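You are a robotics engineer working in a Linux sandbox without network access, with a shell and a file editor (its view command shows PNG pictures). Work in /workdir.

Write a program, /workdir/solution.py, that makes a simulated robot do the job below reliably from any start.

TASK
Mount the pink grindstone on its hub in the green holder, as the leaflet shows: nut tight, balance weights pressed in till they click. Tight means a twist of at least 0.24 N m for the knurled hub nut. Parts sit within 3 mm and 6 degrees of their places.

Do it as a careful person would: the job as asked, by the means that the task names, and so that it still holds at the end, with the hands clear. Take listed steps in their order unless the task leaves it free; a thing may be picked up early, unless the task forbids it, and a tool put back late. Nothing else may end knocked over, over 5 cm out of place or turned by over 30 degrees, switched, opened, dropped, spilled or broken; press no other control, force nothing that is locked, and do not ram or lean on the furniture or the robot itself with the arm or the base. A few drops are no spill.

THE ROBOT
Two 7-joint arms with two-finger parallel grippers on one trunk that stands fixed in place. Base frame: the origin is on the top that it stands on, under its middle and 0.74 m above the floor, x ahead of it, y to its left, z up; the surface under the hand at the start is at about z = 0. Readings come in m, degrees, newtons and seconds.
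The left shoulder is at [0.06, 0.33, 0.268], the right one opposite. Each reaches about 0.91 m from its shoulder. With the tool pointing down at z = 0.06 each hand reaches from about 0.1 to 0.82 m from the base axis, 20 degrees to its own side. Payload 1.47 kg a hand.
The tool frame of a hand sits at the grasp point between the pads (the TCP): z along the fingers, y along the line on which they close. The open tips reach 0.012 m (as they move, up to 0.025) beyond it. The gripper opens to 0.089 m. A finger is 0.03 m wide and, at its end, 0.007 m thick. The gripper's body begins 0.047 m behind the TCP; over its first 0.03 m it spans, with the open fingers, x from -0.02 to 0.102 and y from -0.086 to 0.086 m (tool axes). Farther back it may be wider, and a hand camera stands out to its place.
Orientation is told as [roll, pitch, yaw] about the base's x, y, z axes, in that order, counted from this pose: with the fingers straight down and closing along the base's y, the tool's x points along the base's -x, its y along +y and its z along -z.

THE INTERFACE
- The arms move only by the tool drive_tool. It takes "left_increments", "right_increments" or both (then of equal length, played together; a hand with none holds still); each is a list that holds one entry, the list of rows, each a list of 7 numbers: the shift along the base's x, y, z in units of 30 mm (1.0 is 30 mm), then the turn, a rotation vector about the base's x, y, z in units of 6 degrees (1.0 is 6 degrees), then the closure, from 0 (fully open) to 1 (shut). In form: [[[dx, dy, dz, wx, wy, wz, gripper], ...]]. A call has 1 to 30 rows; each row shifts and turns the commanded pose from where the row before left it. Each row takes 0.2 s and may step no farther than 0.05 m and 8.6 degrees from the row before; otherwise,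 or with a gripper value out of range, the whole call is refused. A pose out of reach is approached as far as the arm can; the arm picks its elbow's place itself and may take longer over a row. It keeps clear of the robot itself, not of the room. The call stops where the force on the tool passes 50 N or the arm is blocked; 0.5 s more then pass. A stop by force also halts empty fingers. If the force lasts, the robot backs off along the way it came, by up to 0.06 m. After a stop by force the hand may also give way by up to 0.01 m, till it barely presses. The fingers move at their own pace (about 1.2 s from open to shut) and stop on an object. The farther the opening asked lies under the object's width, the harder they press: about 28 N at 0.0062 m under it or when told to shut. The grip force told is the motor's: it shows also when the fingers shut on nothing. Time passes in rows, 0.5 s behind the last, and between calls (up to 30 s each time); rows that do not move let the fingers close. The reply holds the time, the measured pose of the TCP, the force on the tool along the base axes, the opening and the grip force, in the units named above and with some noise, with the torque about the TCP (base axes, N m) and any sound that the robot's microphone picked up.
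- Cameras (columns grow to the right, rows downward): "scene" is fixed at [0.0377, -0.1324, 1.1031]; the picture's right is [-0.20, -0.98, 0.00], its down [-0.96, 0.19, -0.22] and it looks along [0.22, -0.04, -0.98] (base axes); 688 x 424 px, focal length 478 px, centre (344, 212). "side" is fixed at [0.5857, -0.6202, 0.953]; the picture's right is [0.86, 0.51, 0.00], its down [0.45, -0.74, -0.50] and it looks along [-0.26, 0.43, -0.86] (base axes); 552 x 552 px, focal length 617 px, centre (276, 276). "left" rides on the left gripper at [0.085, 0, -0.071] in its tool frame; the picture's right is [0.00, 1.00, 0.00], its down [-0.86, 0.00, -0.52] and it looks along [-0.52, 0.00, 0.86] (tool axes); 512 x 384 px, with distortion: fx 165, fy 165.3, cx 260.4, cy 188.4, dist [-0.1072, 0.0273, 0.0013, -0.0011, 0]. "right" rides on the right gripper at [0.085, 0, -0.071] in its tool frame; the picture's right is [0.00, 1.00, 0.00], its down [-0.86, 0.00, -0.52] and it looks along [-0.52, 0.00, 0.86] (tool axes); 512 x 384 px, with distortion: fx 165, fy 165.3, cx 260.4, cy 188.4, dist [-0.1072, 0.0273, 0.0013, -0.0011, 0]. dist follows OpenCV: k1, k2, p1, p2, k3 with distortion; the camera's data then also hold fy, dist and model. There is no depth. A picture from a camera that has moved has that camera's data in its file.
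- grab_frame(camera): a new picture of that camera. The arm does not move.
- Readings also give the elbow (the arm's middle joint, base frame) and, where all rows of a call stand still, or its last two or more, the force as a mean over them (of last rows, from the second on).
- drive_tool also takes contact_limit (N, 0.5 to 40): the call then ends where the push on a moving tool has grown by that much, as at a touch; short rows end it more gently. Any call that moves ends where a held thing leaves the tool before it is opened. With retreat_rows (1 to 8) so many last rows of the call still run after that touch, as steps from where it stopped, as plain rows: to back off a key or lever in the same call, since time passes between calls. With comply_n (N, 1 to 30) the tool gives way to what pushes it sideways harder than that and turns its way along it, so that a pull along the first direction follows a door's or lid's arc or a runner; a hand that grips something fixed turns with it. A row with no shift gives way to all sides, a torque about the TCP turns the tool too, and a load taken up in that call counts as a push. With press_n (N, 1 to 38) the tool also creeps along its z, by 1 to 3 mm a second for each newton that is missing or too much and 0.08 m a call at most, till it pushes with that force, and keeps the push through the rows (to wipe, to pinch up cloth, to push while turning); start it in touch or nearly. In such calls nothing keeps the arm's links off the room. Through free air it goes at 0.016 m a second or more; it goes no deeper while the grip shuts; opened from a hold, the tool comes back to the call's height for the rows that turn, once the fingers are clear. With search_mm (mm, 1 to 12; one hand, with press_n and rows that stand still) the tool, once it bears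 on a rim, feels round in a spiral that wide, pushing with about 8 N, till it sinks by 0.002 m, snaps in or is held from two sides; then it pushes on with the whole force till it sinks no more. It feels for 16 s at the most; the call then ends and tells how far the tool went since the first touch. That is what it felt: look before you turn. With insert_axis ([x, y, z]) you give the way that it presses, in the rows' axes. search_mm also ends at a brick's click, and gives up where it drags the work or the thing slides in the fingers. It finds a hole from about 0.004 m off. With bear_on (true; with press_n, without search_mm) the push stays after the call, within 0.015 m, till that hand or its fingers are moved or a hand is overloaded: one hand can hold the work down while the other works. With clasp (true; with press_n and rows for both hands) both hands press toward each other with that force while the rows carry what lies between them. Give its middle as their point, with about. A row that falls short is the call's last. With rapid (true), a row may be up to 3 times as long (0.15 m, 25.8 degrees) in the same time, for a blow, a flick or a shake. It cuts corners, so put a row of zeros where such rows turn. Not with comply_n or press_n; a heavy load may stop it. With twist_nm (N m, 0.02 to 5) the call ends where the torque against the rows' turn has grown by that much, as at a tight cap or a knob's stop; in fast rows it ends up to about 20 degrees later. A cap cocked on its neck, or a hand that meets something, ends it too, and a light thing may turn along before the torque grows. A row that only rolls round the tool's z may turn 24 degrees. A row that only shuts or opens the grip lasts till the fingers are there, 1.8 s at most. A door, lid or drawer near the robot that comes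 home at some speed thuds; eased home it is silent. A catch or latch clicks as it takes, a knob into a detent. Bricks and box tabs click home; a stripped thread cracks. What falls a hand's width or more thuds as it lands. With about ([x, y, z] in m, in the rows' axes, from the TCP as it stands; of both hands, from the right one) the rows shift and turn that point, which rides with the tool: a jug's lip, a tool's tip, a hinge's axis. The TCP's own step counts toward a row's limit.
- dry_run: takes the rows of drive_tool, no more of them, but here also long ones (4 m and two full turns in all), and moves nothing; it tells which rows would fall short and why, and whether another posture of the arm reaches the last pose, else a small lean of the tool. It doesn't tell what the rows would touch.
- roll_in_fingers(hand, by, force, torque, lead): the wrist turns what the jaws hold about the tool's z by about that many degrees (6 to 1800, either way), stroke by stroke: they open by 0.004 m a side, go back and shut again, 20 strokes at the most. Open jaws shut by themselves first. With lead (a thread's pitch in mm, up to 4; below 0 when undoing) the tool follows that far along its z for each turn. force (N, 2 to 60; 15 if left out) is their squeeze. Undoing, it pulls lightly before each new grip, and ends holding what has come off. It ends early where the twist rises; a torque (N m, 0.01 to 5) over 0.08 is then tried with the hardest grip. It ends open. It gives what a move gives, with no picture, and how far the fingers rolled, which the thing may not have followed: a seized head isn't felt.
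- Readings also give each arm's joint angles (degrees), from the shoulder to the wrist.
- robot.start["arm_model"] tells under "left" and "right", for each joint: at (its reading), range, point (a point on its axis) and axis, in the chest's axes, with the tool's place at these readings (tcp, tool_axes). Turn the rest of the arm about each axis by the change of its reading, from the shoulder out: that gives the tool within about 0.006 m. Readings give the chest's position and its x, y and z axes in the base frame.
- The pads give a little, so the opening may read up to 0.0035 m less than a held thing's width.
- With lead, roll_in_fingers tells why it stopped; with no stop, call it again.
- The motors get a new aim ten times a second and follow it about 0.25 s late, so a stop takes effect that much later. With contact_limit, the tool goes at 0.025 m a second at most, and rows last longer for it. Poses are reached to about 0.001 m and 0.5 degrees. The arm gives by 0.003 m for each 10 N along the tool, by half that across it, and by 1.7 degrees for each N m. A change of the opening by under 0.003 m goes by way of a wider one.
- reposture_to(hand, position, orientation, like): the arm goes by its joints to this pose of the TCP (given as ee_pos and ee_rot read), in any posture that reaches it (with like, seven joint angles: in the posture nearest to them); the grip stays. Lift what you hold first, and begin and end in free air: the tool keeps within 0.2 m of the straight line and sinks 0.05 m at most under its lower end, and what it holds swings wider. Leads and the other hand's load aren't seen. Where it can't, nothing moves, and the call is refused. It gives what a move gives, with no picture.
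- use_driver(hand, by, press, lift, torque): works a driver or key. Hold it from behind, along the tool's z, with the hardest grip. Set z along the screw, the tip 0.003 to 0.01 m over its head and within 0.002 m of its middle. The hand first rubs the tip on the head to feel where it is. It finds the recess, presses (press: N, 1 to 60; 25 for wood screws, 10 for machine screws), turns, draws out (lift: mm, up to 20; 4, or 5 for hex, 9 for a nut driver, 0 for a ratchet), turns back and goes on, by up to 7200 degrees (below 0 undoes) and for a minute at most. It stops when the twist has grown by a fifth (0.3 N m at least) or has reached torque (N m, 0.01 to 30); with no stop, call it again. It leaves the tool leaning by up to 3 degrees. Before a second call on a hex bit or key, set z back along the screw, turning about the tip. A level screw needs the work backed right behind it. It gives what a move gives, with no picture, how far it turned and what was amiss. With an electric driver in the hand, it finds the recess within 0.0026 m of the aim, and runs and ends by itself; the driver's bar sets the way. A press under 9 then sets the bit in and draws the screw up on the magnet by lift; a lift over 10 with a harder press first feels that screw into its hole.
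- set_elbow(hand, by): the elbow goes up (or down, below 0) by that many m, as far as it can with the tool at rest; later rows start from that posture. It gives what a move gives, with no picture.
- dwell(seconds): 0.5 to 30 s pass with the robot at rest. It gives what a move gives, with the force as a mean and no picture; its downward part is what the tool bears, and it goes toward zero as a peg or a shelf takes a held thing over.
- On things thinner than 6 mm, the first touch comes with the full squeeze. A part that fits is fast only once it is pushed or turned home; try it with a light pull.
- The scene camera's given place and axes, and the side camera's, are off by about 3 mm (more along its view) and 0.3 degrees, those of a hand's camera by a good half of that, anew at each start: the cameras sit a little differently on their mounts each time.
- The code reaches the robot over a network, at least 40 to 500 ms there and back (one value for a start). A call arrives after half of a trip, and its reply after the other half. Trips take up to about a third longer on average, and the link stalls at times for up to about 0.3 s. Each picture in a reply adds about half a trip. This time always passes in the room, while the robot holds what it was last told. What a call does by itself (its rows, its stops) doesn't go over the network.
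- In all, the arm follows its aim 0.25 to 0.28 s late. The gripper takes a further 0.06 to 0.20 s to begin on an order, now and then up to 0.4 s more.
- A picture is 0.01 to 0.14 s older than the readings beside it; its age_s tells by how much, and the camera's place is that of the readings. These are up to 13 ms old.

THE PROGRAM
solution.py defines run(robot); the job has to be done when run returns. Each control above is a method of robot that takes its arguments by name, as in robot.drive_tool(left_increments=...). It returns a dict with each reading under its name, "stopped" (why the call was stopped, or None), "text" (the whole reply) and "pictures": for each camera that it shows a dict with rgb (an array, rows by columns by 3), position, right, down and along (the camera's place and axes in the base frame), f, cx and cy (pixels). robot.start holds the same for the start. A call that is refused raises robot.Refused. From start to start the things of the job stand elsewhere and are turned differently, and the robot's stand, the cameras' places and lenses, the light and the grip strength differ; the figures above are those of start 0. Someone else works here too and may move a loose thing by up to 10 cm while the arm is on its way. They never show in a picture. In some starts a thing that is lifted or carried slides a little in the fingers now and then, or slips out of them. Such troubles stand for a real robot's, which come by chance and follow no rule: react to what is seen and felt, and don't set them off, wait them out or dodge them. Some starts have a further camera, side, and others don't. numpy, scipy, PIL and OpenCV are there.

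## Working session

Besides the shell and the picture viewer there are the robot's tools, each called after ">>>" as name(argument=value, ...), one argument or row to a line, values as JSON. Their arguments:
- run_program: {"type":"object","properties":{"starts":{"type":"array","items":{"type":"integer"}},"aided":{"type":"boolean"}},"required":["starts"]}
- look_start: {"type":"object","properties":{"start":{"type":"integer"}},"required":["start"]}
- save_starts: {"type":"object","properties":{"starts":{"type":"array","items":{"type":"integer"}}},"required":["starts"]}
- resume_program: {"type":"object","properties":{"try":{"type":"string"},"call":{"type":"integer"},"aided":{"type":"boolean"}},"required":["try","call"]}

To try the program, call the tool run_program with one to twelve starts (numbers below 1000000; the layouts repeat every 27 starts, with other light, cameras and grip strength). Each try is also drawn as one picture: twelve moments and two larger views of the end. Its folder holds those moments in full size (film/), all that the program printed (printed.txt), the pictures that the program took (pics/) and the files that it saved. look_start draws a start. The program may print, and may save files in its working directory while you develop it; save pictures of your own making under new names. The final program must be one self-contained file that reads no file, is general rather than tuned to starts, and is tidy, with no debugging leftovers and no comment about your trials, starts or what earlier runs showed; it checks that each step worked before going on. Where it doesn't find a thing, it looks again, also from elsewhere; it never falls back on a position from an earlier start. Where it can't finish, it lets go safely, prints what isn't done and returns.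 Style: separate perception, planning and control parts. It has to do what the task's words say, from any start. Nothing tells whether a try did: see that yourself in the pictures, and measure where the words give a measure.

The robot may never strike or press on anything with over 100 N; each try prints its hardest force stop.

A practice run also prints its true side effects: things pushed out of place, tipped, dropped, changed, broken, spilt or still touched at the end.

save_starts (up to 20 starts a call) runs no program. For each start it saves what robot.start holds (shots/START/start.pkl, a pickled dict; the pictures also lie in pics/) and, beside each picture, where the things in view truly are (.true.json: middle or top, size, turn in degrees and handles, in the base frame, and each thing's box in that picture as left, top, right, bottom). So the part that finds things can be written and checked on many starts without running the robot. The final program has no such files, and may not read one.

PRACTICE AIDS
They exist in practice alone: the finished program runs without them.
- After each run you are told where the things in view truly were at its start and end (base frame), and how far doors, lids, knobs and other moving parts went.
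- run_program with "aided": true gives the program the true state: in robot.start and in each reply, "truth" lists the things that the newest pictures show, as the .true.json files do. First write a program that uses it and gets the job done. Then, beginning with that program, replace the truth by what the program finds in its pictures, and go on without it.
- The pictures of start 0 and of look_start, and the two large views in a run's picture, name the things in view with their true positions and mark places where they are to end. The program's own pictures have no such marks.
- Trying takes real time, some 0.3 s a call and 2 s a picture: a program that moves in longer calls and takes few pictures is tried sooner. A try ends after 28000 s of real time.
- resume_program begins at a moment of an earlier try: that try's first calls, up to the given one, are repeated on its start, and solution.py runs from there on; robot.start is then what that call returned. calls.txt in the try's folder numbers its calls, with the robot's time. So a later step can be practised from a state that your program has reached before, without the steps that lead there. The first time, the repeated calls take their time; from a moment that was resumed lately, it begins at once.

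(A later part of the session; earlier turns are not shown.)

```bash
cd /workdir; cat src/p1_model.py
```

```text
"""Mounts a grindstone on its hub in the holder, in the order of the leaflet:
hub, blotter, stone, blotter, outer flange, nut, three balance weights.

The file has five parts: model, perception, planning, control and the job itself.
Lengths are in metres and angles in degrees, in the robot's base frame unless said otherwise.
"""
import itertools
from dataclasses import dataclass, field, replace

import cv2
import numpy as np
from scipy import ndimage
from scipy.optimize import least_squares
from scipy.spatial.distance import cdist
from scipy.spatial.transform import Rotation

# ======================================================================================
# Model: the parts, the bench and the robot
# ======================================================================================

HANDS = ("left", "right")
UP = np.array([0.0, 0.0, 1.0])
TOOL_DOWN = np.diag([-1.0, 1.0, -1.0])


class Trouble(Exception):
    """A step did not work; the message tells what was seen or felt."""


def unit(vectors):
    return vectors / np.maximum(np.linalg.norm(vectors, axis=-1, keepdims=True), 1e-12)


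def heading(angle):
    """Level unit vector(s) at an angle from the base's x."""
    angle = np.radians(angle)
    return np.stack([np.cos(angle), np.sin(angle), np.zeros_like(angle)], axis=-1)


def azimuth(vector):
    return np.degrees(np.arctan2(vector[..., 1], vector[..., 0]))


def wrap(angle, period=360.0):
    return (angle + period / 2) % period - period / 2


def turn(vector):
    """Rotation matrix of a rotation vector."""
    return Rotation.from_rotvec(np.array(vector, float), degrees=True).as_matrix()


def tool_rotation(pitch, yaw):
    """Tool axes with a level closing line; a positive pitch raises the hand's camera."""
    return turn(np.multiply.outer(yaw, UP)) @ turn([0, pitch, 0]) @ TOOL_DOWN


def level_gap(a, b):
    return np.linalg.norm((a - b)[..., :2], axis=-1)


def lattice(*ranges):
    """All combinations of the values given for each coordinate, one to a row."""
    return np.stack(np.meshgrid(*ranges, indexing="ij"), axis=-1).reshape(-1, len(ranges))


def spaced(low, high, step):
    return np.linspace(low, high, int(np.ceil((high - low) / step - 1e-9)) + 1)


def other(hand):
    return HANDS[1 - HANDS.index(hand)]


@dataclass(frozen=True)
class Shape:
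    """A turned part: its sections as (radius, bottom, top) from the foot up, and its bore's radius."""
    sections: tuple
    bore: float = 0.0
    gripped: int = 0

    @property
    def radius(self):
        return max(section[0] for section in self.sections)

    @property
    def height(self):
        return self.sections[-1][2]

    @property
    def grip_width(self):
        return 2 * self.sections[self.gripped][0]


SHAPES = {
    "hub": Shape(((0.0165, 0.0, 0.012), (0.029, 0.012, 0.023), (0.0125, 0.023, 0.049),
                  (0.006, 0.049, 0.069)), gripped=2),
    "blotter": Shape(((0.029, 0.0, 0.002),), bore=0.013),
    "stone": Shape(((0.075, 0.0, 0.016),), bore=0.013),
    "flange": Shape(((0.029, 0.0, 0.012),), bore=0.013),
    "nut": Shape(((0.015, 0.0, 0.019),), bore=0.0065),
    "weight": Shape(((0.003, 0.0, 0.006), (0.006, 0.006, 0.023)), gripped=1),
}
COUNTS = {"stone": 1, "blotter": 2, "flange": 1, "hub": 1, "nut": 1, "weight": 3}
STAND_HEIGHTS = {"stone": 0.030, "blotter": 0.020}

PLATE_HALF, PLATE_TOP = 0.055, 0.010
COLLAR_HALF, COLLAR_TOP = 0.0282, 0.044
HOLE_CIRCLE = 0.022
THREAD_LEAD_MM = 1.75

# Heights of the parts' feet in the finished stack.
HUB_SEAT, LOWER_BLOTTER_SEAT, STONE_SEAT, UPPER_BLOTTER_SEAT = 0.032, 0.055, 0.057, 0.073
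FLANGE_SEAT, NUT_SEAT, NUT_START, WEIGHT_SEAT = 0.0743, 0.0863, 0.096, 0.079
STUD_TOP = HUB_SEAT + SHAPES["hub"].height

LEAFLET_WIDTH, LEAFLET_LENGTH, LEAFLET_SLOPE = 0.42, 0.305, 60.5
# The bench top around the holder: towards the wall behind the leaflet, and to the left.
BENCH_DEPTH, BENCH_WIDTH = (-0.38, 0.45), (-0.60, 0.64)


@dataclass(eq=False)
class Part:
    """Where a part is believed to be: the middle of its foot and its axis from there."""
    kind: str
    foot: np.ndarray
    axis: np.ndarray = field(default_factory=UP.copy)
    mounted: bool = False

    @property
    def shape(self):
        return SHAPES[self.kind]

    @property
    def middle(self):
        return self.foot + self.axis * self.shape.height / 2

    @property
    def lying(self):
        return self.axis[2] < 0.7

    @property
    def frame(self):
        """The least rotation that takes the base's z to the part's axis."""
        across = np.cross(UP, self.axis)
        return turn(unit(across) * np.degrees(np.arctan2(np.linalg.norm(across), self.axis[2])))

    def moved(self, rotation, shift):
        return replace(self, foot=rotation @ self.foot + shift, axis=rotation @ self.axis)

    def seen_from(self, rotation, origin):
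        """The part in the axes of a tool."""
        return self.moved(rotation.T, -rotation.T @ origin)


@dataclass
class Place:
    """A spot on the bench with a direction."""
    origin: np.ndarray
    yaw: float

    def to_base(self, points):
        return np.asarray(points, float) @ turn(self.yaw * UP).T + self.origin

    def to_local(self, points):
        return (points - self.origin) @ turn(self.yaw * UP)


def leaflet_points(across, up):
    """Points of the sheet, in the axes of a Place at the middle of its lower edge."""
    slope = np.radians(LEAFLET_SLOPE)
    return np.stack(np.broadcast_arrays(up * np.cos(slope), across, up * np.sin(slope)), axis=-1)


def spheres(points, radius):
    """Obstacles are rows of x, y, z and radius."""
    points = np.reshape(points, (-1, 3))
    return np.column_stack([points, np.broadcast_to(radius, len(points))])


FULL_OPENING = 0.0888
FINGER_HALF = 0.0155
CAMERA_IN_TOOL = np.array([0.085, 0.0, -0.071])
MAST = np.vstack([
    spheres(lattice(spaced(-0.10, 0.061, 0.02), [-0.017, 0.0, 0.017], [0.07, 0.088]), 0.016),
    spheres([0.0, 0.0, 0.025], 0.056),
    spheres(np.linspace([0.0, 0.0, 0.1], [-0.23, 0.0, 1.0], 26), 0.026)])


def tip_depth(opening):
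    """How far the fingertips reach beyond the TCP."""
    return np.sqrt(0.055 ** 2 - (opening / 2 - 0.009) ** 2) - 0.03


def hand_boxes(narrow, wide):
    """Boxes (low and high corner, tool axes) that hold the hand at all openings in a range."""
    tip = tip_depth(np.clip(0.018, narrow, wide))
    inner, outer = narrow / 2, wide / 2
    finger = np.array([
        [[-FINGER_HALF, inner, tip - 0.011], [FINGER_HALF, outer + 0.007, tip]],
        [[-FINGER_HALF, inner, tip - 0.042], [FINGER_HALF, outer + 0.014, tip - 0.011]],
        [[-0.02, inner, tip - 0.068], [0.02, outer + 0.032, tip - 0.042]],
        [[-0.02, 0.02, -0.11], [0.02, 0.055 + 0.7 * outer, tip - 0.062]]])
    mirrored = np.sort(finger * [1, -1, 1], axis=1)
    body = np.array([
        [[-0.039, -0.054, -0.15], [0.039, 0.054, -0.052]],
        [[-0.06, -0.03, -0.125], [-0.03, 0.03, -0.08]],
        [[0.03, -0.022, -0.11], [0.113, 0.022, -0.062]],
        [[-0.046, -0.046, -0.25], [0.046, 0.046, -0.15]]])
    return np.concatenate([finger, mirrored, body])


class Chain:
    """Kinematics of one arm; all methods work on many postures at once."""

    def __init__(self, start, hand):
        model = start["arm_model"][hand]
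        axes, chest = np.array(start["chest axes"]), np.array(start["chest position"])
        self.reference = np.array(model["at"])
        self.limits = np.array(model["range"]).T
        self.points = np.array(model["point"]) @ axes + chest
        self.axes = unit(np.array(model["axis"]) @ axes)
        self.tcp = np.array(model["tcp"]) @ axes + chest
        self.tool = (np.array(model["tool_axes"]) @ axes).T
        self.shoulder = self.points[0]
        self.column = spheres(np.linspace(self.shoulder * [1, 1, 0], self.shoulder, 9),
                              [0.066, 0.056, 0.056, 0.056, 0.056, 0.056, 0.06, 0.075, 0.09])

    def forward(self, joints):
        """TCP, tool axes, and a point and the axis of each joint."""
        angles = np.atleast_2d(joints) - self.reference
        rotation, shift = np.tile(np.eye(3), (len(angles), 1, 1)), np.zeros((len(angles), 3))
        points, axes = [], []
        for point, axis, angle in zip(self.points, self.axes, angles.T):
            points.append(rotation @ point + shift)
            axes.append(rotation @ axis)
            rotation = rotation @ turn(np.outer(angle, axis))
            shift = points[-1] - rotation @ point
        return (rotation @ self.tcp + shift, rotation @ self.tool,
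                np.stack(points, axis=1), np.stack(axes, axis=1))

    def links(self, joints):
        """Spheres along the upper arm, the forearm and the wrist."""
        points = self.forward(joints)[2]
        spans = ((1, 3, [0.08] * 5), (3, 5, [0.08, 0.075, 0.065, 0.06, 0.06, 0.07]), (5, 6, [0.07, 0.05]))
        rows = []
        for first, last, radii in spans:
            for step, radius in enumerate(radii, 1):
                centre = points[:, first] + (points[:, last] - points[:, first]) * step / len(radii)
                rows.append(spheres(centre, radius))
        return np.stack(rows, axis=1)

    def seed(self, positions, rotations):
        """Elbow-up postures that face the poses."""
        joints = np.tile([0.0, 0.0, 0.0, 110.0, 0.0, 70.0, 0.0], (len(positions), 1))
        wrists = positions - 0.25 * rotations[:, :, 2]
        joints[:, 0] = azimuth(wrists - self.shoulder) * np.sign(self.axes[0, 2])
        _, tool, _, axes = self.forward(joints)
        yaw = wrap(azimuth(rotations[:, :, 1]) - azimuth(tool[:, :, 1]))
        joints[:, 6] = yaw * np.sign(axes[:, 6, 2])
        return joints

    def solve(self, positions, rotations, joints):
        """Postures near the given ones that reach the poses, and the strain of each (inf: none)."""
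        joints, mobility = joints.copy(), np.array([1.0, 1.0, 0.4, 1.0, 1.0, 1.0, 1.0])
        unsolved = np.arange(len(joints))
        for _ in range(30):
            tcp, tool, points, axes = self.forward(joints[unsolved])
            twist = Rotation.from_matrix(rotations[unsolved] @ tool.transpose(0, 2, 1)).as_rotvec()
            error = np.hstack([positions[unsolved] - tcp, 0.3 * twist])
            rates = np.concatenate([np.cross(axes, tcp[:, None] - points), 0.3 * axes], axis=2)
            rates *= mobility[:, None]
            normal = rates.transpose(0, 2, 1) @ rates + 2e-4 * np.eye(6)
            step = np.degrees(rates @ np.linalg.solve(normal, error[..., None]))[..., 0] * mobility
            step /= np.maximum(1.0, np.abs(step).max(axis=1, keepdims=True) / 20)
            joints[unsolved] = np.clip(joints[unsolved] + step, self.limits[0] + 3, self.limits[1] - 3)
            unsolved = unsolved[np.linalg.norm(error, axis=1) > 3e-4]
            if not len(unsolved):
                break
        strain = self.strain(joints)
        strain[unsolved] = np.inf
        return joints, strain

    def strain(self, joints):
        """About 0 for an easy posture; 1 and more near a joint's end, twisted or stretched out."""
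        room = np.minimum(joints - self.limits[0], self.limits[1] - joints)
        cramped = np.clip(1 - room / [30, 15, 30, 12, 30, 20, 30], 0, None) ** 2
        twisted = (joints[:, 2] / 70) ** 2 + (joints[:, 4] / 110) ** 2
        stretched = np.clip((55 - joints[:, 3]) / 15, 0, None) ** 2
        return 2.5 * cramped.sum(axis=1) + twisted + stretched
```

```bash
cd /workdir; cat src/p2_perception.py src/p3_fit.py
```

```text
# ======================================================================================
# Perception: from pictures to the places of things
# ======================================================================================

class View:
    """A picture with its camera and with the parts of the robot that may hide things in it.

    Colours are divided by that of the bench, which takes out the light and the camera's cast.
    """
    CONTRASTS = np.array([[0.33, 0.33, 0.33], [2.0, -2.0, 0.0], [1.0, 1.0, -2.0]]).T

    def __init__(self, camera, picture, links, hands, bench_colour=None):
        self.camera, self.links, self.hands = camera, links, hands
        left, _, right = np.linalg.svd([picture["right"], picture["down"], picture["along"]])
        self.given_axes, self.given_origin = left @ right, np.array(picture["position"], float)
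        self.axes, self.origin = self.given_axes, self.given_origin
        self.focal = np.array([picture["f"], picture.get("fy", picture["f"])])
        self.centre = np.array([picture["cx"], picture["cy"]])
        self.distortion = picture.get("dist", np.zeros(5))
        self.colour = cv2.GaussianBlur(np.asarray(picture["rgb"], np.float32), (0, 0), 0.6)
        self.bench_colour = self.measure_bench() if bench_colour is None else bench_colour
        self.colour /= self.bench_colour

    def measure_bench(self):
        bench = lattice(spaced(0.1, 0.5, 0.02), spaced(-0.45, 0.25, 0.02), [0.0])
        bench = bench[self.sees(bench)]
        colours = self.sample(self.project(bench)) if len(bench) > 50 else self.colour.reshape(-1, 3)
        levels = colours.sum(axis=1, keepdims=True) + 1
        return np.median(colours / levels, axis=0) * np.median(levels)

    def remount(self, error):
        """Allows for a camera that sits shifted and turned on its mount (camera's axes)."""
        self.origin = self.given_origin + error[:3] @ self.given_axes
        self.axes = turn(error[3:]).T @ self.given_axes

    def project(self, points):
        local = (points - self.origin) @ self.axes.T
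        x, y = np.moveaxis(np.clip(local[..., :2] / np.maximum(local[..., 2:], 1e-6), -4, 4), -1, 0)
        k1, k2, p1, p2, k3 = self.distortion
        r2 = x * x + y * y
        radial = 1 + r2 * (k1 + r2 * (k2 + r2 * k3))
        bent = np.stack([x * radial + 2 * p1 * x * y + p2 * (r2 + 2 * x * x),
                         y * radial + 2 * p2 * x * y + p1 * (r2 + 2 * y * y)], axis=-1)
        return bent * self.focal + self.centre

    def sample(self, pixels):
        table = pixels.reshape(-1, pixels.shape[-2], 2).astype(np.float32)
        colours = cv2.remap(self.colour, table, None, cv2.INTER_LINEAR, borderMode=cv2.BORDER_REPLICATE)
        return colours.reshape(pixels.shape[:-1] + (3,))

    def contrast(self, pixels, directions):
        """The change of colour over one pixel along each direction."""
        change = self.sample(pixels + 0.75 * directions) - self.sample(pixels - 0.75 * directions)
        return np.linalg.norm(change @ self.CONTRASTS, axis=-1) / 1.5

    def pixel_size(self, points):
        return np.linalg.norm(points - self.origin, axis=-1) / self.focal[0]

    def sees(self, points):
        """Which points lie in the picture with no part of the robot before them."""
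        pixels = self.project(points)
        seen = np.all((pixels > 2) & (pixels < np.array(self.colour.shape[1::-1]) - 3), axis=1)
        rays = points - self.origin
        centres = self.links[:, :3] - self.origin
        along = unit(rays) @ centres.T
        nearest = np.clip(along, 0, np.linalg.norm(rays, axis=1, keepdims=True))
        gaps = (centres ** 2).sum(axis=1) - 2 * nearest * along + nearest ** 2
        seen &= np.all(gaps > self.links[:, 3] ** 2, axis=1)
        for position, rotation, boxes in self.hands:
            corners = boxes - (self.origin - position) @ rotation
            corners = corners[np.any(corners[:, 0] * corners[:, 1] > 0, axis=1)]
            local = (rays @ rotation + 1e-12)[:, None]
            first, second = corners[:, 0] / local, corners[:, 1] / local
            enter, leave = np.minimum(first, second).max(axis=2), np.maximum(first, second).min(axis=2)
            seen &= ~np.any((enter < leave) & (enter > 0) & (enter < 1), axis=1)
        return seen


def ramp(values, zero, one):
    return np.clip((values - zero) / (one - zero), 0, 1)


MATERIALS = {
    "green": lambda light, red, yellow: ramp(red, -0.05, -0.14) * ramp(yellow, -0.25, -0.1),
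    "pink": lambda light, red, yellow: ramp(red, 0.06, 0.16) * ramp(yellow - 0.6 * red, 0.04, -0.03),
    "blue": lambda light, red, yellow: ramp(yellow, -0.25, -0.45) * ramp(red, -0.08, -0.16),
    "brass": lambda light, red, yellow: ramp(yellow, 0.2, 0.42) * ramp(red, -0.1, -0.02),
    "wood": lambda light, red, yellow: ramp(red, 0.03, 0.07) * ramp(yellow - 0.6 * red, 0.0, 0.04),
    "grey": lambda light, red, yellow: ramp(yellow, -0.025, -0.09) * ramp(red, -0.2, -0.12),
    "dark": lambda light, red, yellow: ramp(light, -0.15, -0.7) * ramp(yellow, 0.02, -0.05),
    "black": lambda light, red, yellow: ramp(light, -0.7, -1.2),
}


def likeness(colours, material):
    """How much each colour looks like a material, from 0 to 1."""
    red, green, blue = np.moveaxis(np.log((colours + 0.1) / 1.1), -1, 0)
    return MATERIALS[material]((red + green + blue) / 3, red - green, (red + green) / 2 - blue)


def ring(inner, outer):
    points = lattice(*[spaced(-outer, outer, 0.001)] * 2)
    radii = np.linalg.norm(points, axis=1)
    return points[(radii >= inner) & (radii <= outer)]


def oblong(half_x, half_y, band=1.0):
    """Points of a rectangle, or of a band along the inside of its edge."""
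    points = lattice(spaced(-half_x, half_x, 0.002), spaced(-half_y, half_y, 0.002))
    return points[np.any(np.abs(points) >= [half_x - band, half_y - band], axis=1)]


def leaflet_pattern():
    pattern = [("grey", 0.0, oblong(0.01, 0.2) - [0.015, 0], -0.25)]
    across = spaced(-LEAFLET_WIDTH / 2 - 0.04, LEAFLET_WIDTH / 2 + 0.04, 0.002)
    inward = LEAFLET_WIDTH / 2 - np.abs(across)
    for up, share in ((0.012, 0.3), (0.08, 0.2), (0.17, 0.25), (0.26, 0.25)):
        points = leaflet_points(across, up)
        for chosen, weight in ((inward > 0, 0.5), ((inward > 0) & (inward < 0.04), 0.5), (inward < 0, -0.6)):
            pattern.append(("grey", points[0, 2], points[chosen, :2], share * weight))
    return pattern


# What each thing looks like from above: material, height, where, and how much that counts.
PATTERNS = {
    "holder": [("green", PLATE_TOP, oblong(0.054, 0.054, 0.014), 1.0),
               ("green", PLATE_TOP, oblong(0.07, 0.07, 0.014), -1.0)],
    "leaflet": leaflet_pattern(),
    "crate": [("black", 0.1, oblong(0.1, 0.15), 0.5), ("black", 0.02, oblong(0.09, 0.14), 0.5),
              ("black", 0.0, oblong(0.13, 0.18, 0.025), -0.2)],
    "block": [("wood", 0.014, oblong(0.0625, 0.017), 1.0), ("pink", 0.046, oblong(0.0625, 0.017), 0.25),
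              ("wood", 0.014, oblong(0.0765, 0.031, 0.01), -0.7)],
    "board": [("wood", 0.008, oblong(0.08, 0.03), 1.0), ("blue", 0.022, oblong(0.08, 0.03), 1.0),
              ("wood", 0.008, oblong(0.095, 0.045, 0.01), -0.7)],
    "stone": [("pink", 0.016, ring(0.055, 0.074), 1.0), ("pink", 0.016, ring(0.077, 0.095), -0.8)],
    "blotter": [("blue", 0.002, ring(0.014, 0.028), 1.0), ("blue", 0.002, ring(0.0, 0.011), -0.4),
                ("blue", 0.002, ring(0.031, 0.04), -0.8)],
    "flange": [("dark", 0.012, ring(0.014, 0.028), 1.0), ("dark", 0.012, ring(0.033, 0.042), -1.0),
               ("grey", 0.004, ring(0.0, 0.008), -0.3), ("grey", 0.012, ring(0.014, 0.028), 0.3)],
    "hub": [("grey", 0.023, ring(0.014, 0.028), 0.8), ("grey", 0.023, ring(0.0, 0.01), 0.2),
            ("grey", 0.023, ring(0.033, 0.042), -1.0)],
    "nut": [("grey", 0.019, ring(0.007, 0.0145), 1.0), ("grey", 0.019, ring(0.019, 0.028), -1.5)],
    "weight": [("brass", 0.021, ring(0.0, 0.005), 0.5), ("brass", 0.011, ring(0.0, 0.005), 0.5),
               ("brass", 0.015, ring(0.016, 0.022), -1.0)],
    "lying weight": [("brass", 0.007, ring(0.0, 0.007), 1.0), ("brass", 0.007, ring(0.016, 0.022), -1.0)],
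}


class Chart:
    """Pictures laid over each other on level planes, to look for patterns in."""
    COARSE = 4

    def __init__(self, views, low, high, step):
        self.views, self.step = views, step
        cells = np.ceil((np.asarray(high) - low)[:2] / step / self.COARSE).astype(int)
        self.size = tuple(cells * self.COARSE)
        self.points = self.grid(low, self.size, step)
        self.coarse_points = self.grid(low, cells, step * self.COARSE)
        self.trusts, self.layers = {}, {}

    @staticmethod
    def grid(low, size, step):
        x, y = (low[i] + (np.arange(size[i]) + 0.5) * step for i in range(2))
        return lattice(x, y, [0.0]).reshape(*size, 3)

    def enlarge(self, coarse):
        return cv2.resize(coarse.astype(np.float32), self.size[::-1], interpolation=cv2.INTER_LINEAR)

    def trust(self, height):
        """How much each picture counts at each point: most where it is fine and looks steeply down."""
        height = round(height / 0.05) * 0.05 + 0.01
        if height not in self.trusts:
            points = self.coarse_points.reshape(-1, 3) + height * UP
            trusts = [view.sees(points) * ramp(unit(view.origin - points)[:, 2], 0.15, 0.8)
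                      / (1 + (view.pixel_size(points) / 0.002) ** 3) for view in self.views]
            self.trusts[height] = [self.enlarge(t.reshape(self.coarse_points.shape[:2])) for t in trusts]
        return self.trusts[height]

    def layer(self, material, height):
        if (material, height) not in self.layers:
            total, trusts = np.zeros(self.size, np.float32), self.trust(height)
            for view, trust in zip(self.views, trusts):
                pixels = self.enlarge(view.project(self.coarse_points + height * UP))
                total += trust * likeness(view.sample(pixels), material)
            self.layers[material, height] = total / np.maximum(sum(trusts), 0.05)
        return self.layers[material, height]

    def match(self, name, yaw=0.0, lift=0.0):
        """How well a pattern fits at each point."""
        score = np.zeros(self.size, np.float32)
        for material, height, points, weight in PATTERNS[name]:
            cells = np.rint(points @ turn(yaw * UP)[:2, :2].T / self.step).astype(int)
            half = np.abs(cells).max()
            kernel = np.zeros((2 * half + 1,) * 2, np.float32)
            np.add.at(kernel, tuple((cells + half).T), weight / len(cells))
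            score += cv2.filter2D(self.layer(material, height + lift), -1, kernel, borderType=cv2.BORDER_CONSTANT)
        return score

    def best_place(self, name, yaws, allowed=True):
        """The place where a pattern fits best, and how well."""
        best, best_score = None, -np.inf
        for yaw in yaws:
            score = np.where(allowed, self.match(name, yaw), -1)
            if score.max() > best_score:
                best, best_score = Place(self.points.reshape(-1, 3)[score.argmax()], float(yaw)), score.max()
        return best, best_score

    def peaks(self, score, least, count):
        """The best points of a score, each with its value."""
        tops = (score >= least) & (score == ndimage.maximum_filter(score, int(0.024 / self.step) | 1))
        order = np.argsort(-score[tops])[:count]
        return list(zip(self.points[tops][order], score[tops][order]))


def find_holder(views):
    chart = Chart(views, (0.0, -0.6), (0.75, 0.5), 0.003)
    place, score = chart.best_place("holder", np.arange(0, 90, 5))
    return place if score > 0.4 else None


def find_leaflet(views, holder):
    """The leaflet faces one of the holder's sides, from beyond it."""
    chart = Chart(views, holder.origin - 0.6, holder.origin + 0.6, 0.006)
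    found = []
    for yaw in holder.yaw + np.arange(0, 360, 90):
        if heading(yaw) @ holder.origin > 0:
            local = Place(holder.origin, yaw).to_local(chart.points)
            behind = (local[..., 0] > 0.08) & (local[..., 0] < 0.35) & (np.abs(local[..., 1]) < 0.35)
            found.append(chart.best_place("leaflet", yaw + np.arange(-21, 22, 3), behind))
    place, score = max(found, key=lambda entry: entry[1])
    return place if score > 0.3 else None


def find_fixture(chart, name, allowed):
    place, score = chart.best_place(name, np.arange(0, 180, 6), allowed)
    return place if score > 0.35 else None


def pierced(shape, points, eye, nearest):
    """Which lines from points to the eye (part's axes) run through the part, from `nearest` of the way on."""
    rays = eye - points + 1e-12
    closest = -(points * rays)[:, :2].sum(axis=1) / (rays[:, :2] ** 2).sum(axis=1)
    hit = np.zeros(len(points), bool)
    for radius, bottom, top in shape.sections:
        ends = np.sort([(z - points[:, 2]) / rays[:, 2] for z in (bottom + 1e-5, top - 1e-5)], axis=0)
        first, last = np.clip(ends, nearest, 1)
        radii = [level_gap(points + rays * way[:, None], 0) for way in (first, last, np.clip(closest, first, last))]
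        hit |= (last > first) & (radii[2] < radius - 1e-4) & (np.maximum(*radii[:2]) > shape.bore + 1e-4)
    return hit


def outline(view, part):
    """The part's edges that a view shows, in the part's axes: points and the edges' directions.

    Steel parts also show edges within their silhouette. Seen along an edge, its axis is on one side.
    """
    shape, frame = part.shape, part.frame
    eye = (view.origin - part.foot) @ frame
    round_sections = shape.sections[1:] if part.kind == "hub" else shape.sections
    points, directions = [], []
    for radius, bottom, top in round_sections + (((shape.bore, 0.0, shape.height),) if shape.bore else ()):
        around = heading(np.linspace(0, 360, int(np.clip(radius * 2500, 20, 90)), endpoint=False))
        for height in (bottom, top):
            points.append(around * radius + height * UP)
            directions.append(np.cross(UP, around) * (-1 if radius == shape.bore else 1) * np.sign(eye[2] - height))
        if level_gap(eye, 0) > radius != shape.bore:
            heights = spaced(bottom, top, 0.002 / max(level_gap(unit(eye), 0), 0.1))[1:-1]
            for side in (-1, 1):
                bearing = azimuth(eye) + side * np.degrees(np.arccos(radius / level_gap(eye, 0)))
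                points.append(heading(bearing) * radius + np.outer(heights, UP))
                directions.append(np.tile(side * UP, (len(heights), 1)))
    points, directions = np.vstack(points), np.vstack(directions)
    shown = ~pierced(shape, points, eye, 0.0 if part.kind in ("hub", "nut") else -1.0)
    shown &= view.sees(points @ frame.T + part.foot)
    return points[shown], directions[shown]


def edge_pixels(view, points, directions):
    """Where edges lie in the picture, and their normals there."""
    pixels = view.project(points)
    along = unit(view.project(points + 1e-4 * directions) - pixels)
    return pixels, along[:, ::-1] * [-1, 1]


def edge_support(view, pixels, normals):
    """How clearly the picture shows an edge with that normal at each pixel, from 0 to 1."""
    excess = np.maximum(view.contrast(pixels, normals) - view.contrast(pixels, normals[:, ::-1] * [-1, 1]), 0)
    return excess / (excess + 0.05 * (view.sample(pixels).mean(axis=-1) + 0.2))


def seek_edges(view, points, directions, reach):
    """For each model edge, the picture's edge within `reach` pixels: where, normal and weight."""
    pixels, normals = edge_pixels(view, points, directions)
    offsets = np.arange(-reach - 0.25, reach + 0.3, 0.25)
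    profile = view.contrast(pixels[:, None] + offsets[:, None] * normals[:, None], normals[:, None])
    profile = ndimage.gaussian_filter1d(profile, 1.0, axis=1, mode="nearest")
    before, middle, after = profile[:, :-2], profile[:, 1:-1], profile[:, 2:]
    merit = middle * (middle >= before) * (middle > after) * np.exp(-0.5 * (offsets[1:-1] / reach) ** 2)
    best = np.arange(len(pixels)), merit.argmax(axis=1)
    bend = np.maximum(2 * middle[best] - before[best] - after[best], 1e-9)
    offset = offsets[1:-1][best[1]] + 0.125 * np.clip((after[best] - before[best]) / bend, -1, 1)
    found = pixels + offset[:, None] * normals
    return found, normals, edge_support(view, found, normals) * (merit[best] > 0)


def settle(model, spreads, reaches):
    """Parameters near zero with which the edges of model(parameters) lie on those of the pictures."""
    spreads = np.append(spreads, 0.5)
    scaled = np.zeros(len(spreads))
    for reach in reaches:
        targets = [seek_edges(*edges, reach) for edges in model((scaled * spreads)[:-1])]

        def misses(trial):
            *parameters, swell = trial * spreads
            rows = [(((view.project(points) - found) * normals).sum(axis=1) + swell) * weights
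                    for (view, points, _), (found, normals, weights) in zip(model(np.array(parameters)), targets)]
            return np.concatenate(rows + [0.3 * trial])

        scaled = least_squares(misses, scaled, loss="cauchy", f_scale=0.3, max_nfev=12).x
    return (scaled * spreads)[:-1]


def fit_part(views, guesses, slides, reach, pivots=()):
    """The pose near one of the guesses whose edges the pictures show best, and how well.

    The part may shift along `slides` (by `reach` along the first two) and turn about `pivots`.
    """
    slides, pivots = np.array(slides), np.reshape(pivots, (-1, 3))
    step = min(view.pixel_size(guesses[0].middle) for view in views)
    shifts = lattice(*[spaced(-reach, reach, step)] * 2) @ slides[:2]

    def edges(part):
        found = [(view, *outline(view, part)) for view in views]
        return [(view, points @ part.frame.T + part.foot, directions @ part.frame.T)
                for view, points, directions in found if len(points) >= 8]

    def support(part, offsets):
        rows = [edge_support(view, view.project(points + offsets[:, None]), edge_pixels(view, points, directions)[1])
                for view, points, directions in edges(part)]
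        return np.hstack(rows).mean(axis=1) if rows else np.zeros(len(offsets))

    scores = np.array([support(guess, shifts) for guess in guesses])
    if not scores.any():
        return guesses[0], 0.0
    guess, shift = np.unravel_index(scores.argmax(), scores.shape)
    start = guesses[guess].moved(np.eye(3), shifts[shift])
    shown = edges(start)

    def motion(parameters):
        rotation = turn(parameters[len(slides):] @ pivots)
        return rotation, start.middle - rotation @ start.middle + parameters[:len(slides)] @ slides

    def model(parameters):
        rotation, offset = motion(parameters)
        return [(view, points @ rotation.T + offset, directions @ rotation.T) for view, points, directions in shown]

    part = start.moved(*motion(settle(model, [0.003] * len(slides) + [8.0] * len(pivots), (2.0, 1.25))))
    return part, float(support(part, np.zeros((1, 3)))[0])


def holder_edges(view, holder):
    """The plate's silhouette and the collar's upper edge, in the holder's axes."""
    eye = holder.to_local(view.origin)
    points, directions = [], []
    for outward in heading(np.arange(0.0, 360.0, 90.0)):
        along = np.cross(UP, outward)
        for half, height in ((PLATE_HALF, PLATE_TOP * (eye @ outward < PLATE_HALF)), (COLLAR_HALF, COLLAR_TOP)):
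            points.append(half * (outward + np.outer(np.linspace(-0.8, 0.8, 14), along)) + height * UP)
            directions.append(np.tile(along, (14, 1)))
    points, directions = np.vstack(points), np.vstack(directions)
    shown = view.sees(holder.to_base(points)) & ~pierced(Shape(((0.034, 0.0, COLLAR_TOP),)), points, eye, 0.0)
    return points[shown], directions[shown]


def calibrate(views, holder):
    """The holder's exact place and each hand camera's mounting error, from pictures of the holder."""
    near = [view for view in views if view.camera in HANDS and view.pixel_size(holder.origin) < 0.0022]
    shown = [entry for entry in ((view, *holder_edges(view, holder)) for view in near) if len(entry[1]) > 40]
    if {view.camera for view, _, _ in shown} != set(HANDS):
        raise Trouble("the hands' cameras do not show the holder")

    def unpack(parameters):
        place = Place(holder.origin + [*parameters[:2], 0], holder.yaw + parameters[2])
        return place, dict(zip(HANDS, parameters[3:].reshape(2, 6)))

    def model(parameters):
        place, errors = unpack(parameters)
        for view, _, _ in shown:
            view.remount(errors[view.camera])
        return [(view, place.to_base(points), place.to_base(directions) - place.origin)
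                for view, points, directions in shown]

    return unpack(settle(model, [0.01, 0.01, 5.0] + 2 * ([0.002] * 3 + [0.15] * 3), (5.0, 3.0, 1.5)))
```

```bash
cd /workdir; cat src/p5_planning.py
```

```text
# ======================================================================================
# Planning: grips, postures and ways that keep clear of everything else
# ======================================================================================

YAWS = np.arange(0.0, 360.0, 15.0)
CARRY_HEIGHT = STUD_TOP + 0.022
JAW_ROOM = 0.014
LIFT_OFF = 0.008
CRADLE_PITCH = 33.0
FIXTURE_SIZES = {"crate": (0.103, 0.15, 0.103, 0.014), "block": (0.0625, 0.017, 0.011, 0.003),
                 "board": (0.08, 0.03, 0.006, 0.003)}


def part_spheres(part):
    """Points all over a part."""
    points = []
    for radius, bottom, top in part.shape.sections:
        for circle in spaced(0, radius, 0.012)[1:]:
            around = heading(spaced(0, 360, np.degrees((0.004 if circle == radius else 0.012) / circle))[1:])
            points += [around * circle + height * UP
                       for height in (spaced(bottom, top, 0.016) if circle == radius else [top])]
    return spheres(np.vstack(points) @ part.frame.T + part.foot, 0.0)


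def slab_spheres(place, half_x, half_y, top, radius):
    step = max(0.008, 2 * radius)
    return spheres(place.to_base(lattice(spaced(-half_x, half_x, step), spaced(-half_y, half_y, step),
                                         spaced(0, top, 0.05)[1:])), radius)


@dataclass
class Bench:
    """All that is known of the bench."""
    holder: Place
    leaflet: Place
    parts: list = field(default_factory=list)
    fixtures: dict = field(default_factory=dict)
    stands: list = field(default_factory=list)

    def loose(self, kind=None):
        return [part for part in self.parts if not part.mounted and kind in (None, part.kind)]

    def covers(self, points, margin):
        local = self.holder.to_local(points)
        return ((local[..., 0] > BENCH_DEPTH[0] + margin) & (local[..., 0] < BENCH_DEPTH[1] - margin)
                & (local[..., 1] > BENCH_WIDTH[0] + margin) & (local[..., 1] < BENCH_WIDTH[1] - margin))

    def wall_room(self, points):
        """Distance from the walls behind and beside the bench."""
        local = self.holder.to_local(points)
        return np.min([BENCH_DEPTH[1] - local[..., 0], local[..., 1] - BENCH_WIDTH[0],
                       BENCH_WIDTH[1] + 0.15 - local[..., 1]], axis=0)

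    def obstacles(self, without=()):
        sheet = lattice(spaced(-LEAFLET_WIDTH / 2, LEAFLET_WIDTH / 2, 0.02), spaced(0, LEAFLET_LENGTH, 0.02))
        rows = [MAST, spheres(self.leaflet.to_base(leaflet_points(*sheet.T)), 0.014),
                slab_spheres(self.holder, PLATE_HALF, PLATE_HALF, PLATE_TOP, 0.0),
                slab_spheres(self.holder, COLLAR_HALF, COLLAR_HALF, COLLAR_TOP, 0.0),
                spheres(self.holder.to_base(lattice([-0.044, 0.044], [-0.044, 0.044], [PLATE_TOP])), 0.007)]
        rows += [slab_spheres(place, *FIXTURE_SIZES[name]) for name, place in self.fixtures.items()]
        return np.vstack(rows + self.stands + [part_spheres(part) for part in self.parts if part not in without])


@dataclass
class Stance:
    """A pose of a hand in free air, with the arm's posture there."""
    hand: str
    position: np.ndarray
    rotation: np.ndarray
    joints: np.ndarray
    cost: float = 0.0


@dataclass
class Cradle:
    """How both hands hold the stone, which is too wide for one: the open fingers slope in towards it.

    `touch` is the height of the fingertips' corners over the stone's underside. Below zero the stone
    lies on the fingers; above zero, for where there is no room beneath, they clasp its side.
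    """
    opening: float
    touch: float
    bearings: dict
    swing: float = 0.0

    @property
    def half_angle(self):
        return np.degrees(np.arcsin(self.opening / SHAPES["stone"].grip_width))

    @property
    def underlap(self):
        return max(-self.touch, 0) * np.tan(np.radians(CRADLE_PITCH))

    @property
    def free_gap(self):
        return self.underlap + 0.005

    def pose(self, hand, foot, gap, swung=0.0):
        """A hand's pose at `gap` from a stone, after the share `swung` of the swing."""
        bearing = self.bearings[hand] + swung * self.swing
        rotation = tool_rotation(CRADLE_PITCH, bearing)
        reach = SHAPES["stone"].radius * np.cos(np.radians(self.half_angle)) - self.underlap + gap
        corner = [FINGER_HALF, 0.0, tip_depth(self.opening)]
        return foot + reach * heading(bearing) + self.touch * UP - rotation @ corner, rotation


def carried(foot):
    """The point over a place at the height at which parts are carried."""
    return foot * [1, 1, 0] + CARRY_HEIGHT * UP


def backing(rotations, rise):
    """The way back along the fingers that raises the hand by so much."""
    return rotations[..., 2] * rise / np.minimum(rotations[..., 2:, 2], -0.4)


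def pitch_of(held):
    """The tool's pitch at which a held part is upright."""
    return np.degrees(np.arctan2(held.axis[0], -held.axis[2]))


def held_part(kind, pitch, across, height):
    """A part in the tool's axes: its axis meets the fingers' ends at `across`, at `height` over its foot."""
    axis = tool_rotation(pitch, 0.0).T @ UP
    return Part(kind, np.array([across, 0.0, tip_depth(SHAPES[kind].grip_width)]) - height * axis, axis)


def grips(part):
    """Ways to hold a part such that it can be mounted from there, the best first, each with a cost."""
    if part.kind == "weight":
        # Near the fingers' side, and leaning away from it: the nut stands right beside the hole.
        for lean, side in itertools.product((45, 35) if part.lying else (0, 15, 28, 40), (1, -1)):
            across = FINGER_HALF - 0.005 / np.cos(np.radians(lean))
            sink = (FINGER_HALF + across) * np.sin(np.radians(lean))
            height = 0.0125 if part.lying else max(0.0105, 0.002 + sink)
            yield held_part("weight", side * lean, side * across, height), 0 if part.lying else (lean / 22) ** 2
        return
    lowest = {"hub": 0.029, "flange": 0.0025, "nut": 0.005, "blotter": -min(0.004, part.foot[2] - 0.0003)}[part.kind]
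    for pitch in (0, 15, -15, 30, -30, 45, -45):
        across = -0.009 * np.clip(pitch / 30, -1, 1)
        height = lowest + (FINGER_HALF - abs(across)) * np.sin(np.radians(abs(pitch)))
        yield held_part(part.kind, pitch, across, height), (pitch / 25) ** 2


def pick_rotations(part, held):
    """Tool axes with which a part that lies as it does comes to be held in the given way."""
    if not part.lying:
        return tool_rotation(pitch_of(held), YAWS)
    along = azimuth(part.axis)
    return part.frame @ tool_rotation(pitch_of(held), np.array([along, along + 180]))


def crowding(clearance, least=0.002):
    """The cost of passing close to something."""
    return np.where(clearance < least, np.inf, 3 * np.exp(-np.maximum(clearance - least, 0) / 0.005))


class Planner:
    def __init__(self, chains, bench):
        self.chains, self.bench = chains, bench
        self.columns = np.vstack([chain.column for chain in chains.values()])

    def obstacles(self, without=()):
        return np.vstack([self.bench.obstacles(without), self.columns])

    def arm_spheres(self, hand, joints):
        """Spheres that hold an arm and its hand in all the given postures."""
        chain = self.chains[hand]
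        tcp, tool, _, _ = chain.forward(joints)
        rows = [spheres(tcp + tool @ centre, radius) for centre, radius in (
            ([0, 0, -0.01], 0.06), ([0, 0, -0.08], 0.085), ([0, 0, -0.15], 0.06), (CAMERA_IN_TOOL, 0.045))]
        return np.vstack(rows + [chain.links(joints).reshape(-1, 4)])

    def clearance(self, hand, positions, rotations, joints, boxes, obstacles, held=None):
        """For each pose, the least distance of arm, hand and held part from the obstacles."""
        centres, halves = boxes.mean(axis=1), (boxes[:, 1] - boxes[:, 0]) / 2
        chain = self.chains[hand]
        apart = obstacles[level_gap(obstacles[:, :3], chain.shoulder) > 0.001]
        least = []
        for position, rotation, links in zip(positions, rotations, chain.links(joints)):
            local = (obstacles[:, :3] - position) @ rotation
            near = np.linalg.norm(local - [0, 0, -0.09], axis=1) - obstacles[:, 3] < 0.23
            local, radii = local[near], obstacles[near, 3]
            beyond = np.abs(local[:, None] - centres) - halves
            gaps = [np.linalg.norm(np.maximum(beyond, 0), axis=2).min(axis=1) - radii,
                    sphere_gaps(links, apart), self.bench.wall_room(links[:, :3]) - links[:, 3],
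                    self.bench.wall_room(centres @ rotation.T + position) - 0.05]
            floors = position[2] + centres @ rotation[2] - halves @ np.abs(rotation[2])
            gaps.append(np.where(floors > 0, floors + 0.05 * (boxes[:, 0, 2] > -0.035), floors))
            if held is not None:
                along = (local - held.foot) @ held.axis
                aside = np.linalg.norm(np.cross(local - held.foot, held.axis), axis=1)
                gaps += [np.hypot(np.maximum(aside - radius, 0), along - np.clip(along, bottom, top)) - radii
                         for radius, bottom, top in held.shape.sections]
            least.append(np.concatenate(gaps).min())
        return np.array(least)

    def postures(self, hand, positions, rotations):
        """For each pose the easiest posture, and its strain."""
        chain = self.chains[hand]
        seeds = chain.seed(positions, rotations)
        seeds = np.vstack([seeds, seeds * [1, 1, 1, 1, 1, 1, -1]])
        joints, strain = chain.solve(np.tile(positions, (2, 1)), np.tile(rotations, (2, 1, 1)), seeds)
        best = np.arange(len(positions)) + len(positions) * strain.reshape(2, -1).argmin(axis=0)
        return joints[best], strain[best]

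    def stances(self, hand, positions, rotations, ways, boxes, obstacles, held=None, least=0.002):
        """The stances at `ways` from the poses from which the hand can go straight to them."""
        low, strain = self.postures(hand, positions, rotations)
        reached = np.isfinite(strain)
        if not reached.any():
            return []
        positions, rotations, ways, low, strain = (
            values[reached] for values in (positions, rotations, ways + 0 * positions, low, strain))
        high, high_strain = self.chains[hand].solve(positions + ways, rotations, low)
        room = np.min([self.clearance(hand, positions + share * ways, rotations, low + share * (high - low),
                                      boxes, obstacles, held if share > 0.1 else None)
                       for share in ((0.0, 0.12, 0.25, 0.42, 0.6, 1.0) if ways.any() else (0.0,))], axis=0)
        costs = np.maximum(strain, high_strain) + crowding(room, least) + (np.abs(high - low).max(axis=1) / 50) ** 4
        return [Stance(hand, *entry) for entry in zip(positions + ways, rotations, high, costs) if entry[-1] < 8]

    def placings(self, hand, held, seats):
        """Stances above the seats (foot and tool yaw) from which a held part can be set down upright."""
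        feet, yaws = (np.array(column) for column in zip(*seats))
        rotations = tool_rotation(pitch_of(held), yaws)
        width, obstacles = held.shape.grip_width, self.obstacles()
        if feet[0, 2] > PLATE_TOP:
            obstacles = self.obstacles([part for part in self.bench.parts if part.mounted])
            obstacles = obstacles[level_gap(obstacles[:, :3], self.bench.holder.origin) > 0.045]
        return self.stances(hand, feet - rotations @ held.foot, rotations, carried(feet) - feet,
                            hand_boxes(width, width + JAW_ROOM), obstacles)

    def pickings(self, hand, part, held):
        rotations = pick_rotations(part, held)
        width = part.shape.grip_width
        return self.stances(hand, part.foot - rotations @ held.foot, rotations,
                            backing(rotations, max(CARRY_HEIGHT - part.foot[2], 0.05)),
                            hand_boxes(width, width + JAW_ROOM), self.obstacles([part]), held)

    def picking(self, part, seats=None, spoilt=(), ways=None):
        """The best stance above a part and the grip to take from it, or None.

        `seats` gives for a grip where the part must be able to go; `spoilt` are stances that failed.
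        """
        best = None
        for held, grip_cost in ways or grips(part):
            for hand in HANDS:
                if best is not None and best[0].cost <= grip_cost + 0.1:
                    return best
                stances = [replace(stance, cost=stance.cost + 4 * sum(alike(stance, bad) for bad in spoilt))
                           for stance in self.pickings(hand, part, held)]
                onward = [0.0]
                if stances and seats:
                    onward = [stance.cost for stance in self.placings(hand, held, seats(held))]
                if stances and onward:
                    stance = cheapest(stances)
                    stance.cost += grip_cost + min(onward)
                    if best is None or stance.cost < best[0].cost:
                        best = stance, held
        return best

    def outlooks(self, hand, eyes, pitches, opening, yaws=YAWS):
        """Stances that put the hand's camera at one of the given places, the first ones for choice."""
        found = []
        for rank, eye in enumerate(eyes):
            rotations = np.vstack([tool_rotation(pitch, yaws) for pitch in pitches])
            stances = self.stances(hand, eye - rotations @ CAMERA_IN_TOOL, rotations, np.zeros(3),
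                                   hand_boxes(opening, opening), self.obstacles(), least=0.012)
            found += [replace(stance, cost=stance.cost + 0.5 * rank) for stance in stances]
            if found and cheapest(found).cost < 0.5 * (rank + 1):
                break
        return found

    def rests(self, hand):
        """Stances high up and near the shoulder."""
        bearings = np.arange(-120.0, 121.0, 20.0)
        positions = self.chains[hand].shoulder + 0.27 * heading(bearings) + 0.04 * UP
        return self.stances(hand, positions, tool_rotation(0.0, bearings + 180), np.zeros(3),
                            hand_boxes(0.0, FULL_OPENING), self.obstacles(), least=0.03)

    def routes(self, start, goal, opening, held, others):
        """Lists of stances by which an arm gets to a goal with room to spare, the shortest first."""
        hand, chain = goal.hand, self.chains[goal.hand]
        obstacles, boxes = np.vstack([self.obstacles(), others]), hand_boxes(opening, opening)
        nodes, checked = [start, goal], {}

        def clear(first, second):
            if (first, second) not in checked:
                joints = sweep([nodes[first].joints, nodes[second].joints])
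                positions, rotations, _, _ = chain.forward(joints)
                room = self.clearance(hand, positions, rotations, joints, boxes, obstacles, held)
                checked[first, second] = room.min() >= min(0.015, room[0] - 0.003 if first == 0 else 1,
                                                           room[-1] - 0.003 if second == 1 else 1)
            return checked[first, second]

        if clear(0, 1):
            yield [goal]
        for end, rise in itertools.product((start, goal), (0.05, 0.12, 0.2)):
            joints, strain = chain.solve(end.position[None] + rise * UP, end.rotation[None], end.joints[None])
            if np.isfinite(strain[0]):
                nodes.append(Stance(hand, end.position + rise * UP, end.rotation, joints[0]))
        nodes += self.rests(hand)[::2]
        lengths = [[60 + np.abs(a.joints - b.joints) @ [1, 1, 1, 1, 0.5, 0.5, 0.3] for b in nodes] for a in nodes]
        ways = [(0, *vias, 1) for count in (1, 2, 3) for vias in itertools.permutations(range(2, len(nodes)), count)]
        for way in sorted(ways, key=lambda way: sum(lengths[a][b] for a, b in zip(way, way[1:]))):
            if all(clear(a, b) for a, b in zip(way, way[1:])):
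                yield [nodes[index] for index in way[1:]]

    def cradle_costs(self, cradle, foot, obstacles):
        """The cost of holding the stone at a place, for each pair of the cradle's bearings."""
        boxes, top = hand_boxes(cradle.opening, cradle.opening), carried(foot)
        costs, links = [], []
        for hand in HANDS:
            joints, strain = self.postures(hand, *cradle.pose(hand, top, cradle.free_gap))
            room = np.inf
            for share, gap in ((1.0, cradle.free_gap), (0.4, cradle.free_gap), (0.0, cradle.free_gap), (0.0, 0.0)):
                positions, rotations = cradle.pose(hand, foot + share * (top - foot), gap)
                joints, more = self.chains[hand].solve(positions, rotations, joints)
                strain = np.maximum(strain, more)
                room = np.minimum(room, self.clearance(hand, positions, rotations, joints, boxes, obstacles))
            costs.append(strain + crowding(room))
            links.append(self.chains[hand].links(joints))
        between = np.array([[sphere_gaps(left, right).min() for right in links[1]] for left in links[0]])
        return costs[0][:, None] + costs[1] + crowding(between / 4)

    def cradling(self, stone, spoilt=()):
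        """The best way to take the stone to the holder between both hands, or None."""
        bearings = np.arange(0.0, 181.0, 5.0)
        stack = [part for part in self.bench.parts if part.mounted]
        seat = self.bench.holder.origin + (STONE_SEAT - 0.006) * UP
        best, best_cost = None, 16.0
        for (touch, extra), opening in itertools.product(((-0.005, 0.0), (0.007, 3.5)), (0.085, 0.068, 0.052)):
            if best_cost < extra + 1.5:
                break
            cradle = Cradle(opening, touch, {"left": bearings, "right": bearings + 180})
            stance_angle = cradle.half_angle - np.abs(bearings[:, None] - bearings) / 2
            taking = (self.cradle_costs(cradle, stone.foot, self.obstacles([stone])) + extra
                      + np.where(stance_angle > 10, (np.maximum(32 - stance_angle, 0) / 12) ** 2, np.inf)
                      + np.abs(bearings[:, None] - bearings) / 20)
            for bad in spoilt:
                taking[np.abs(bearings - bad.bearings["left"]) < 12] += 4
            setting = self.cradle_costs(cradle, seat, self.obstacles(stack + [stone]))
            setting = np.pad(setting, len(bearings), constant_values=np.inf)
            for steps in range(-14, 15):
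                window = slice(len(bearings) + steps, 2 * len(bearings) + steps)
                costs = taking + setting[window, window] + abs(steps) / 7
                if costs.min() < best_cost:
                    left, right = bearings[list(np.unravel_index(costs.argmin(), costs.shape))]
                    best = Cradle(opening, touch, {"left": left, "right": right + 180}, 5.0 * steps)
                    best_cost = costs.min()
        return best

    def stance_at(self, hand, position, rotation):
        return Stance(hand, position, rotation, self.postures(hand, position[None], rotation[None])[0][0])


def sphere_gaps(first, second):
    """For each of the first spheres, the gap to the nearest of the second."""
    return (cdist(first[:, :3], second[:, :3]) - second[:, 3]).min(axis=1) - first[:, 3]


def sweep(postures):
    """Postures along straight ways of the joints from one to the next."""
    return np.vstack([np.linspace(a, b, 3 + int(np.abs((b - a) * [1, 1, 1, 1, 0.6, 0.6, 0.3]).max() / 4))
                      for a, b in zip(postures, postures[1:])])


def cheapest(stances, joints=None):
    """The stance that costs least, with the way there from the given postures of the arms."""
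    return min(stances, key=lambda stance: stance.cost + (
        np.abs(stance.joints - joints[stance.hand]).max() / 400 if joints else 0))


def alike(first, second):
    return first.hand == second.hand and np.trace(first.rotation.T @ second.rotation) > 2.8
```

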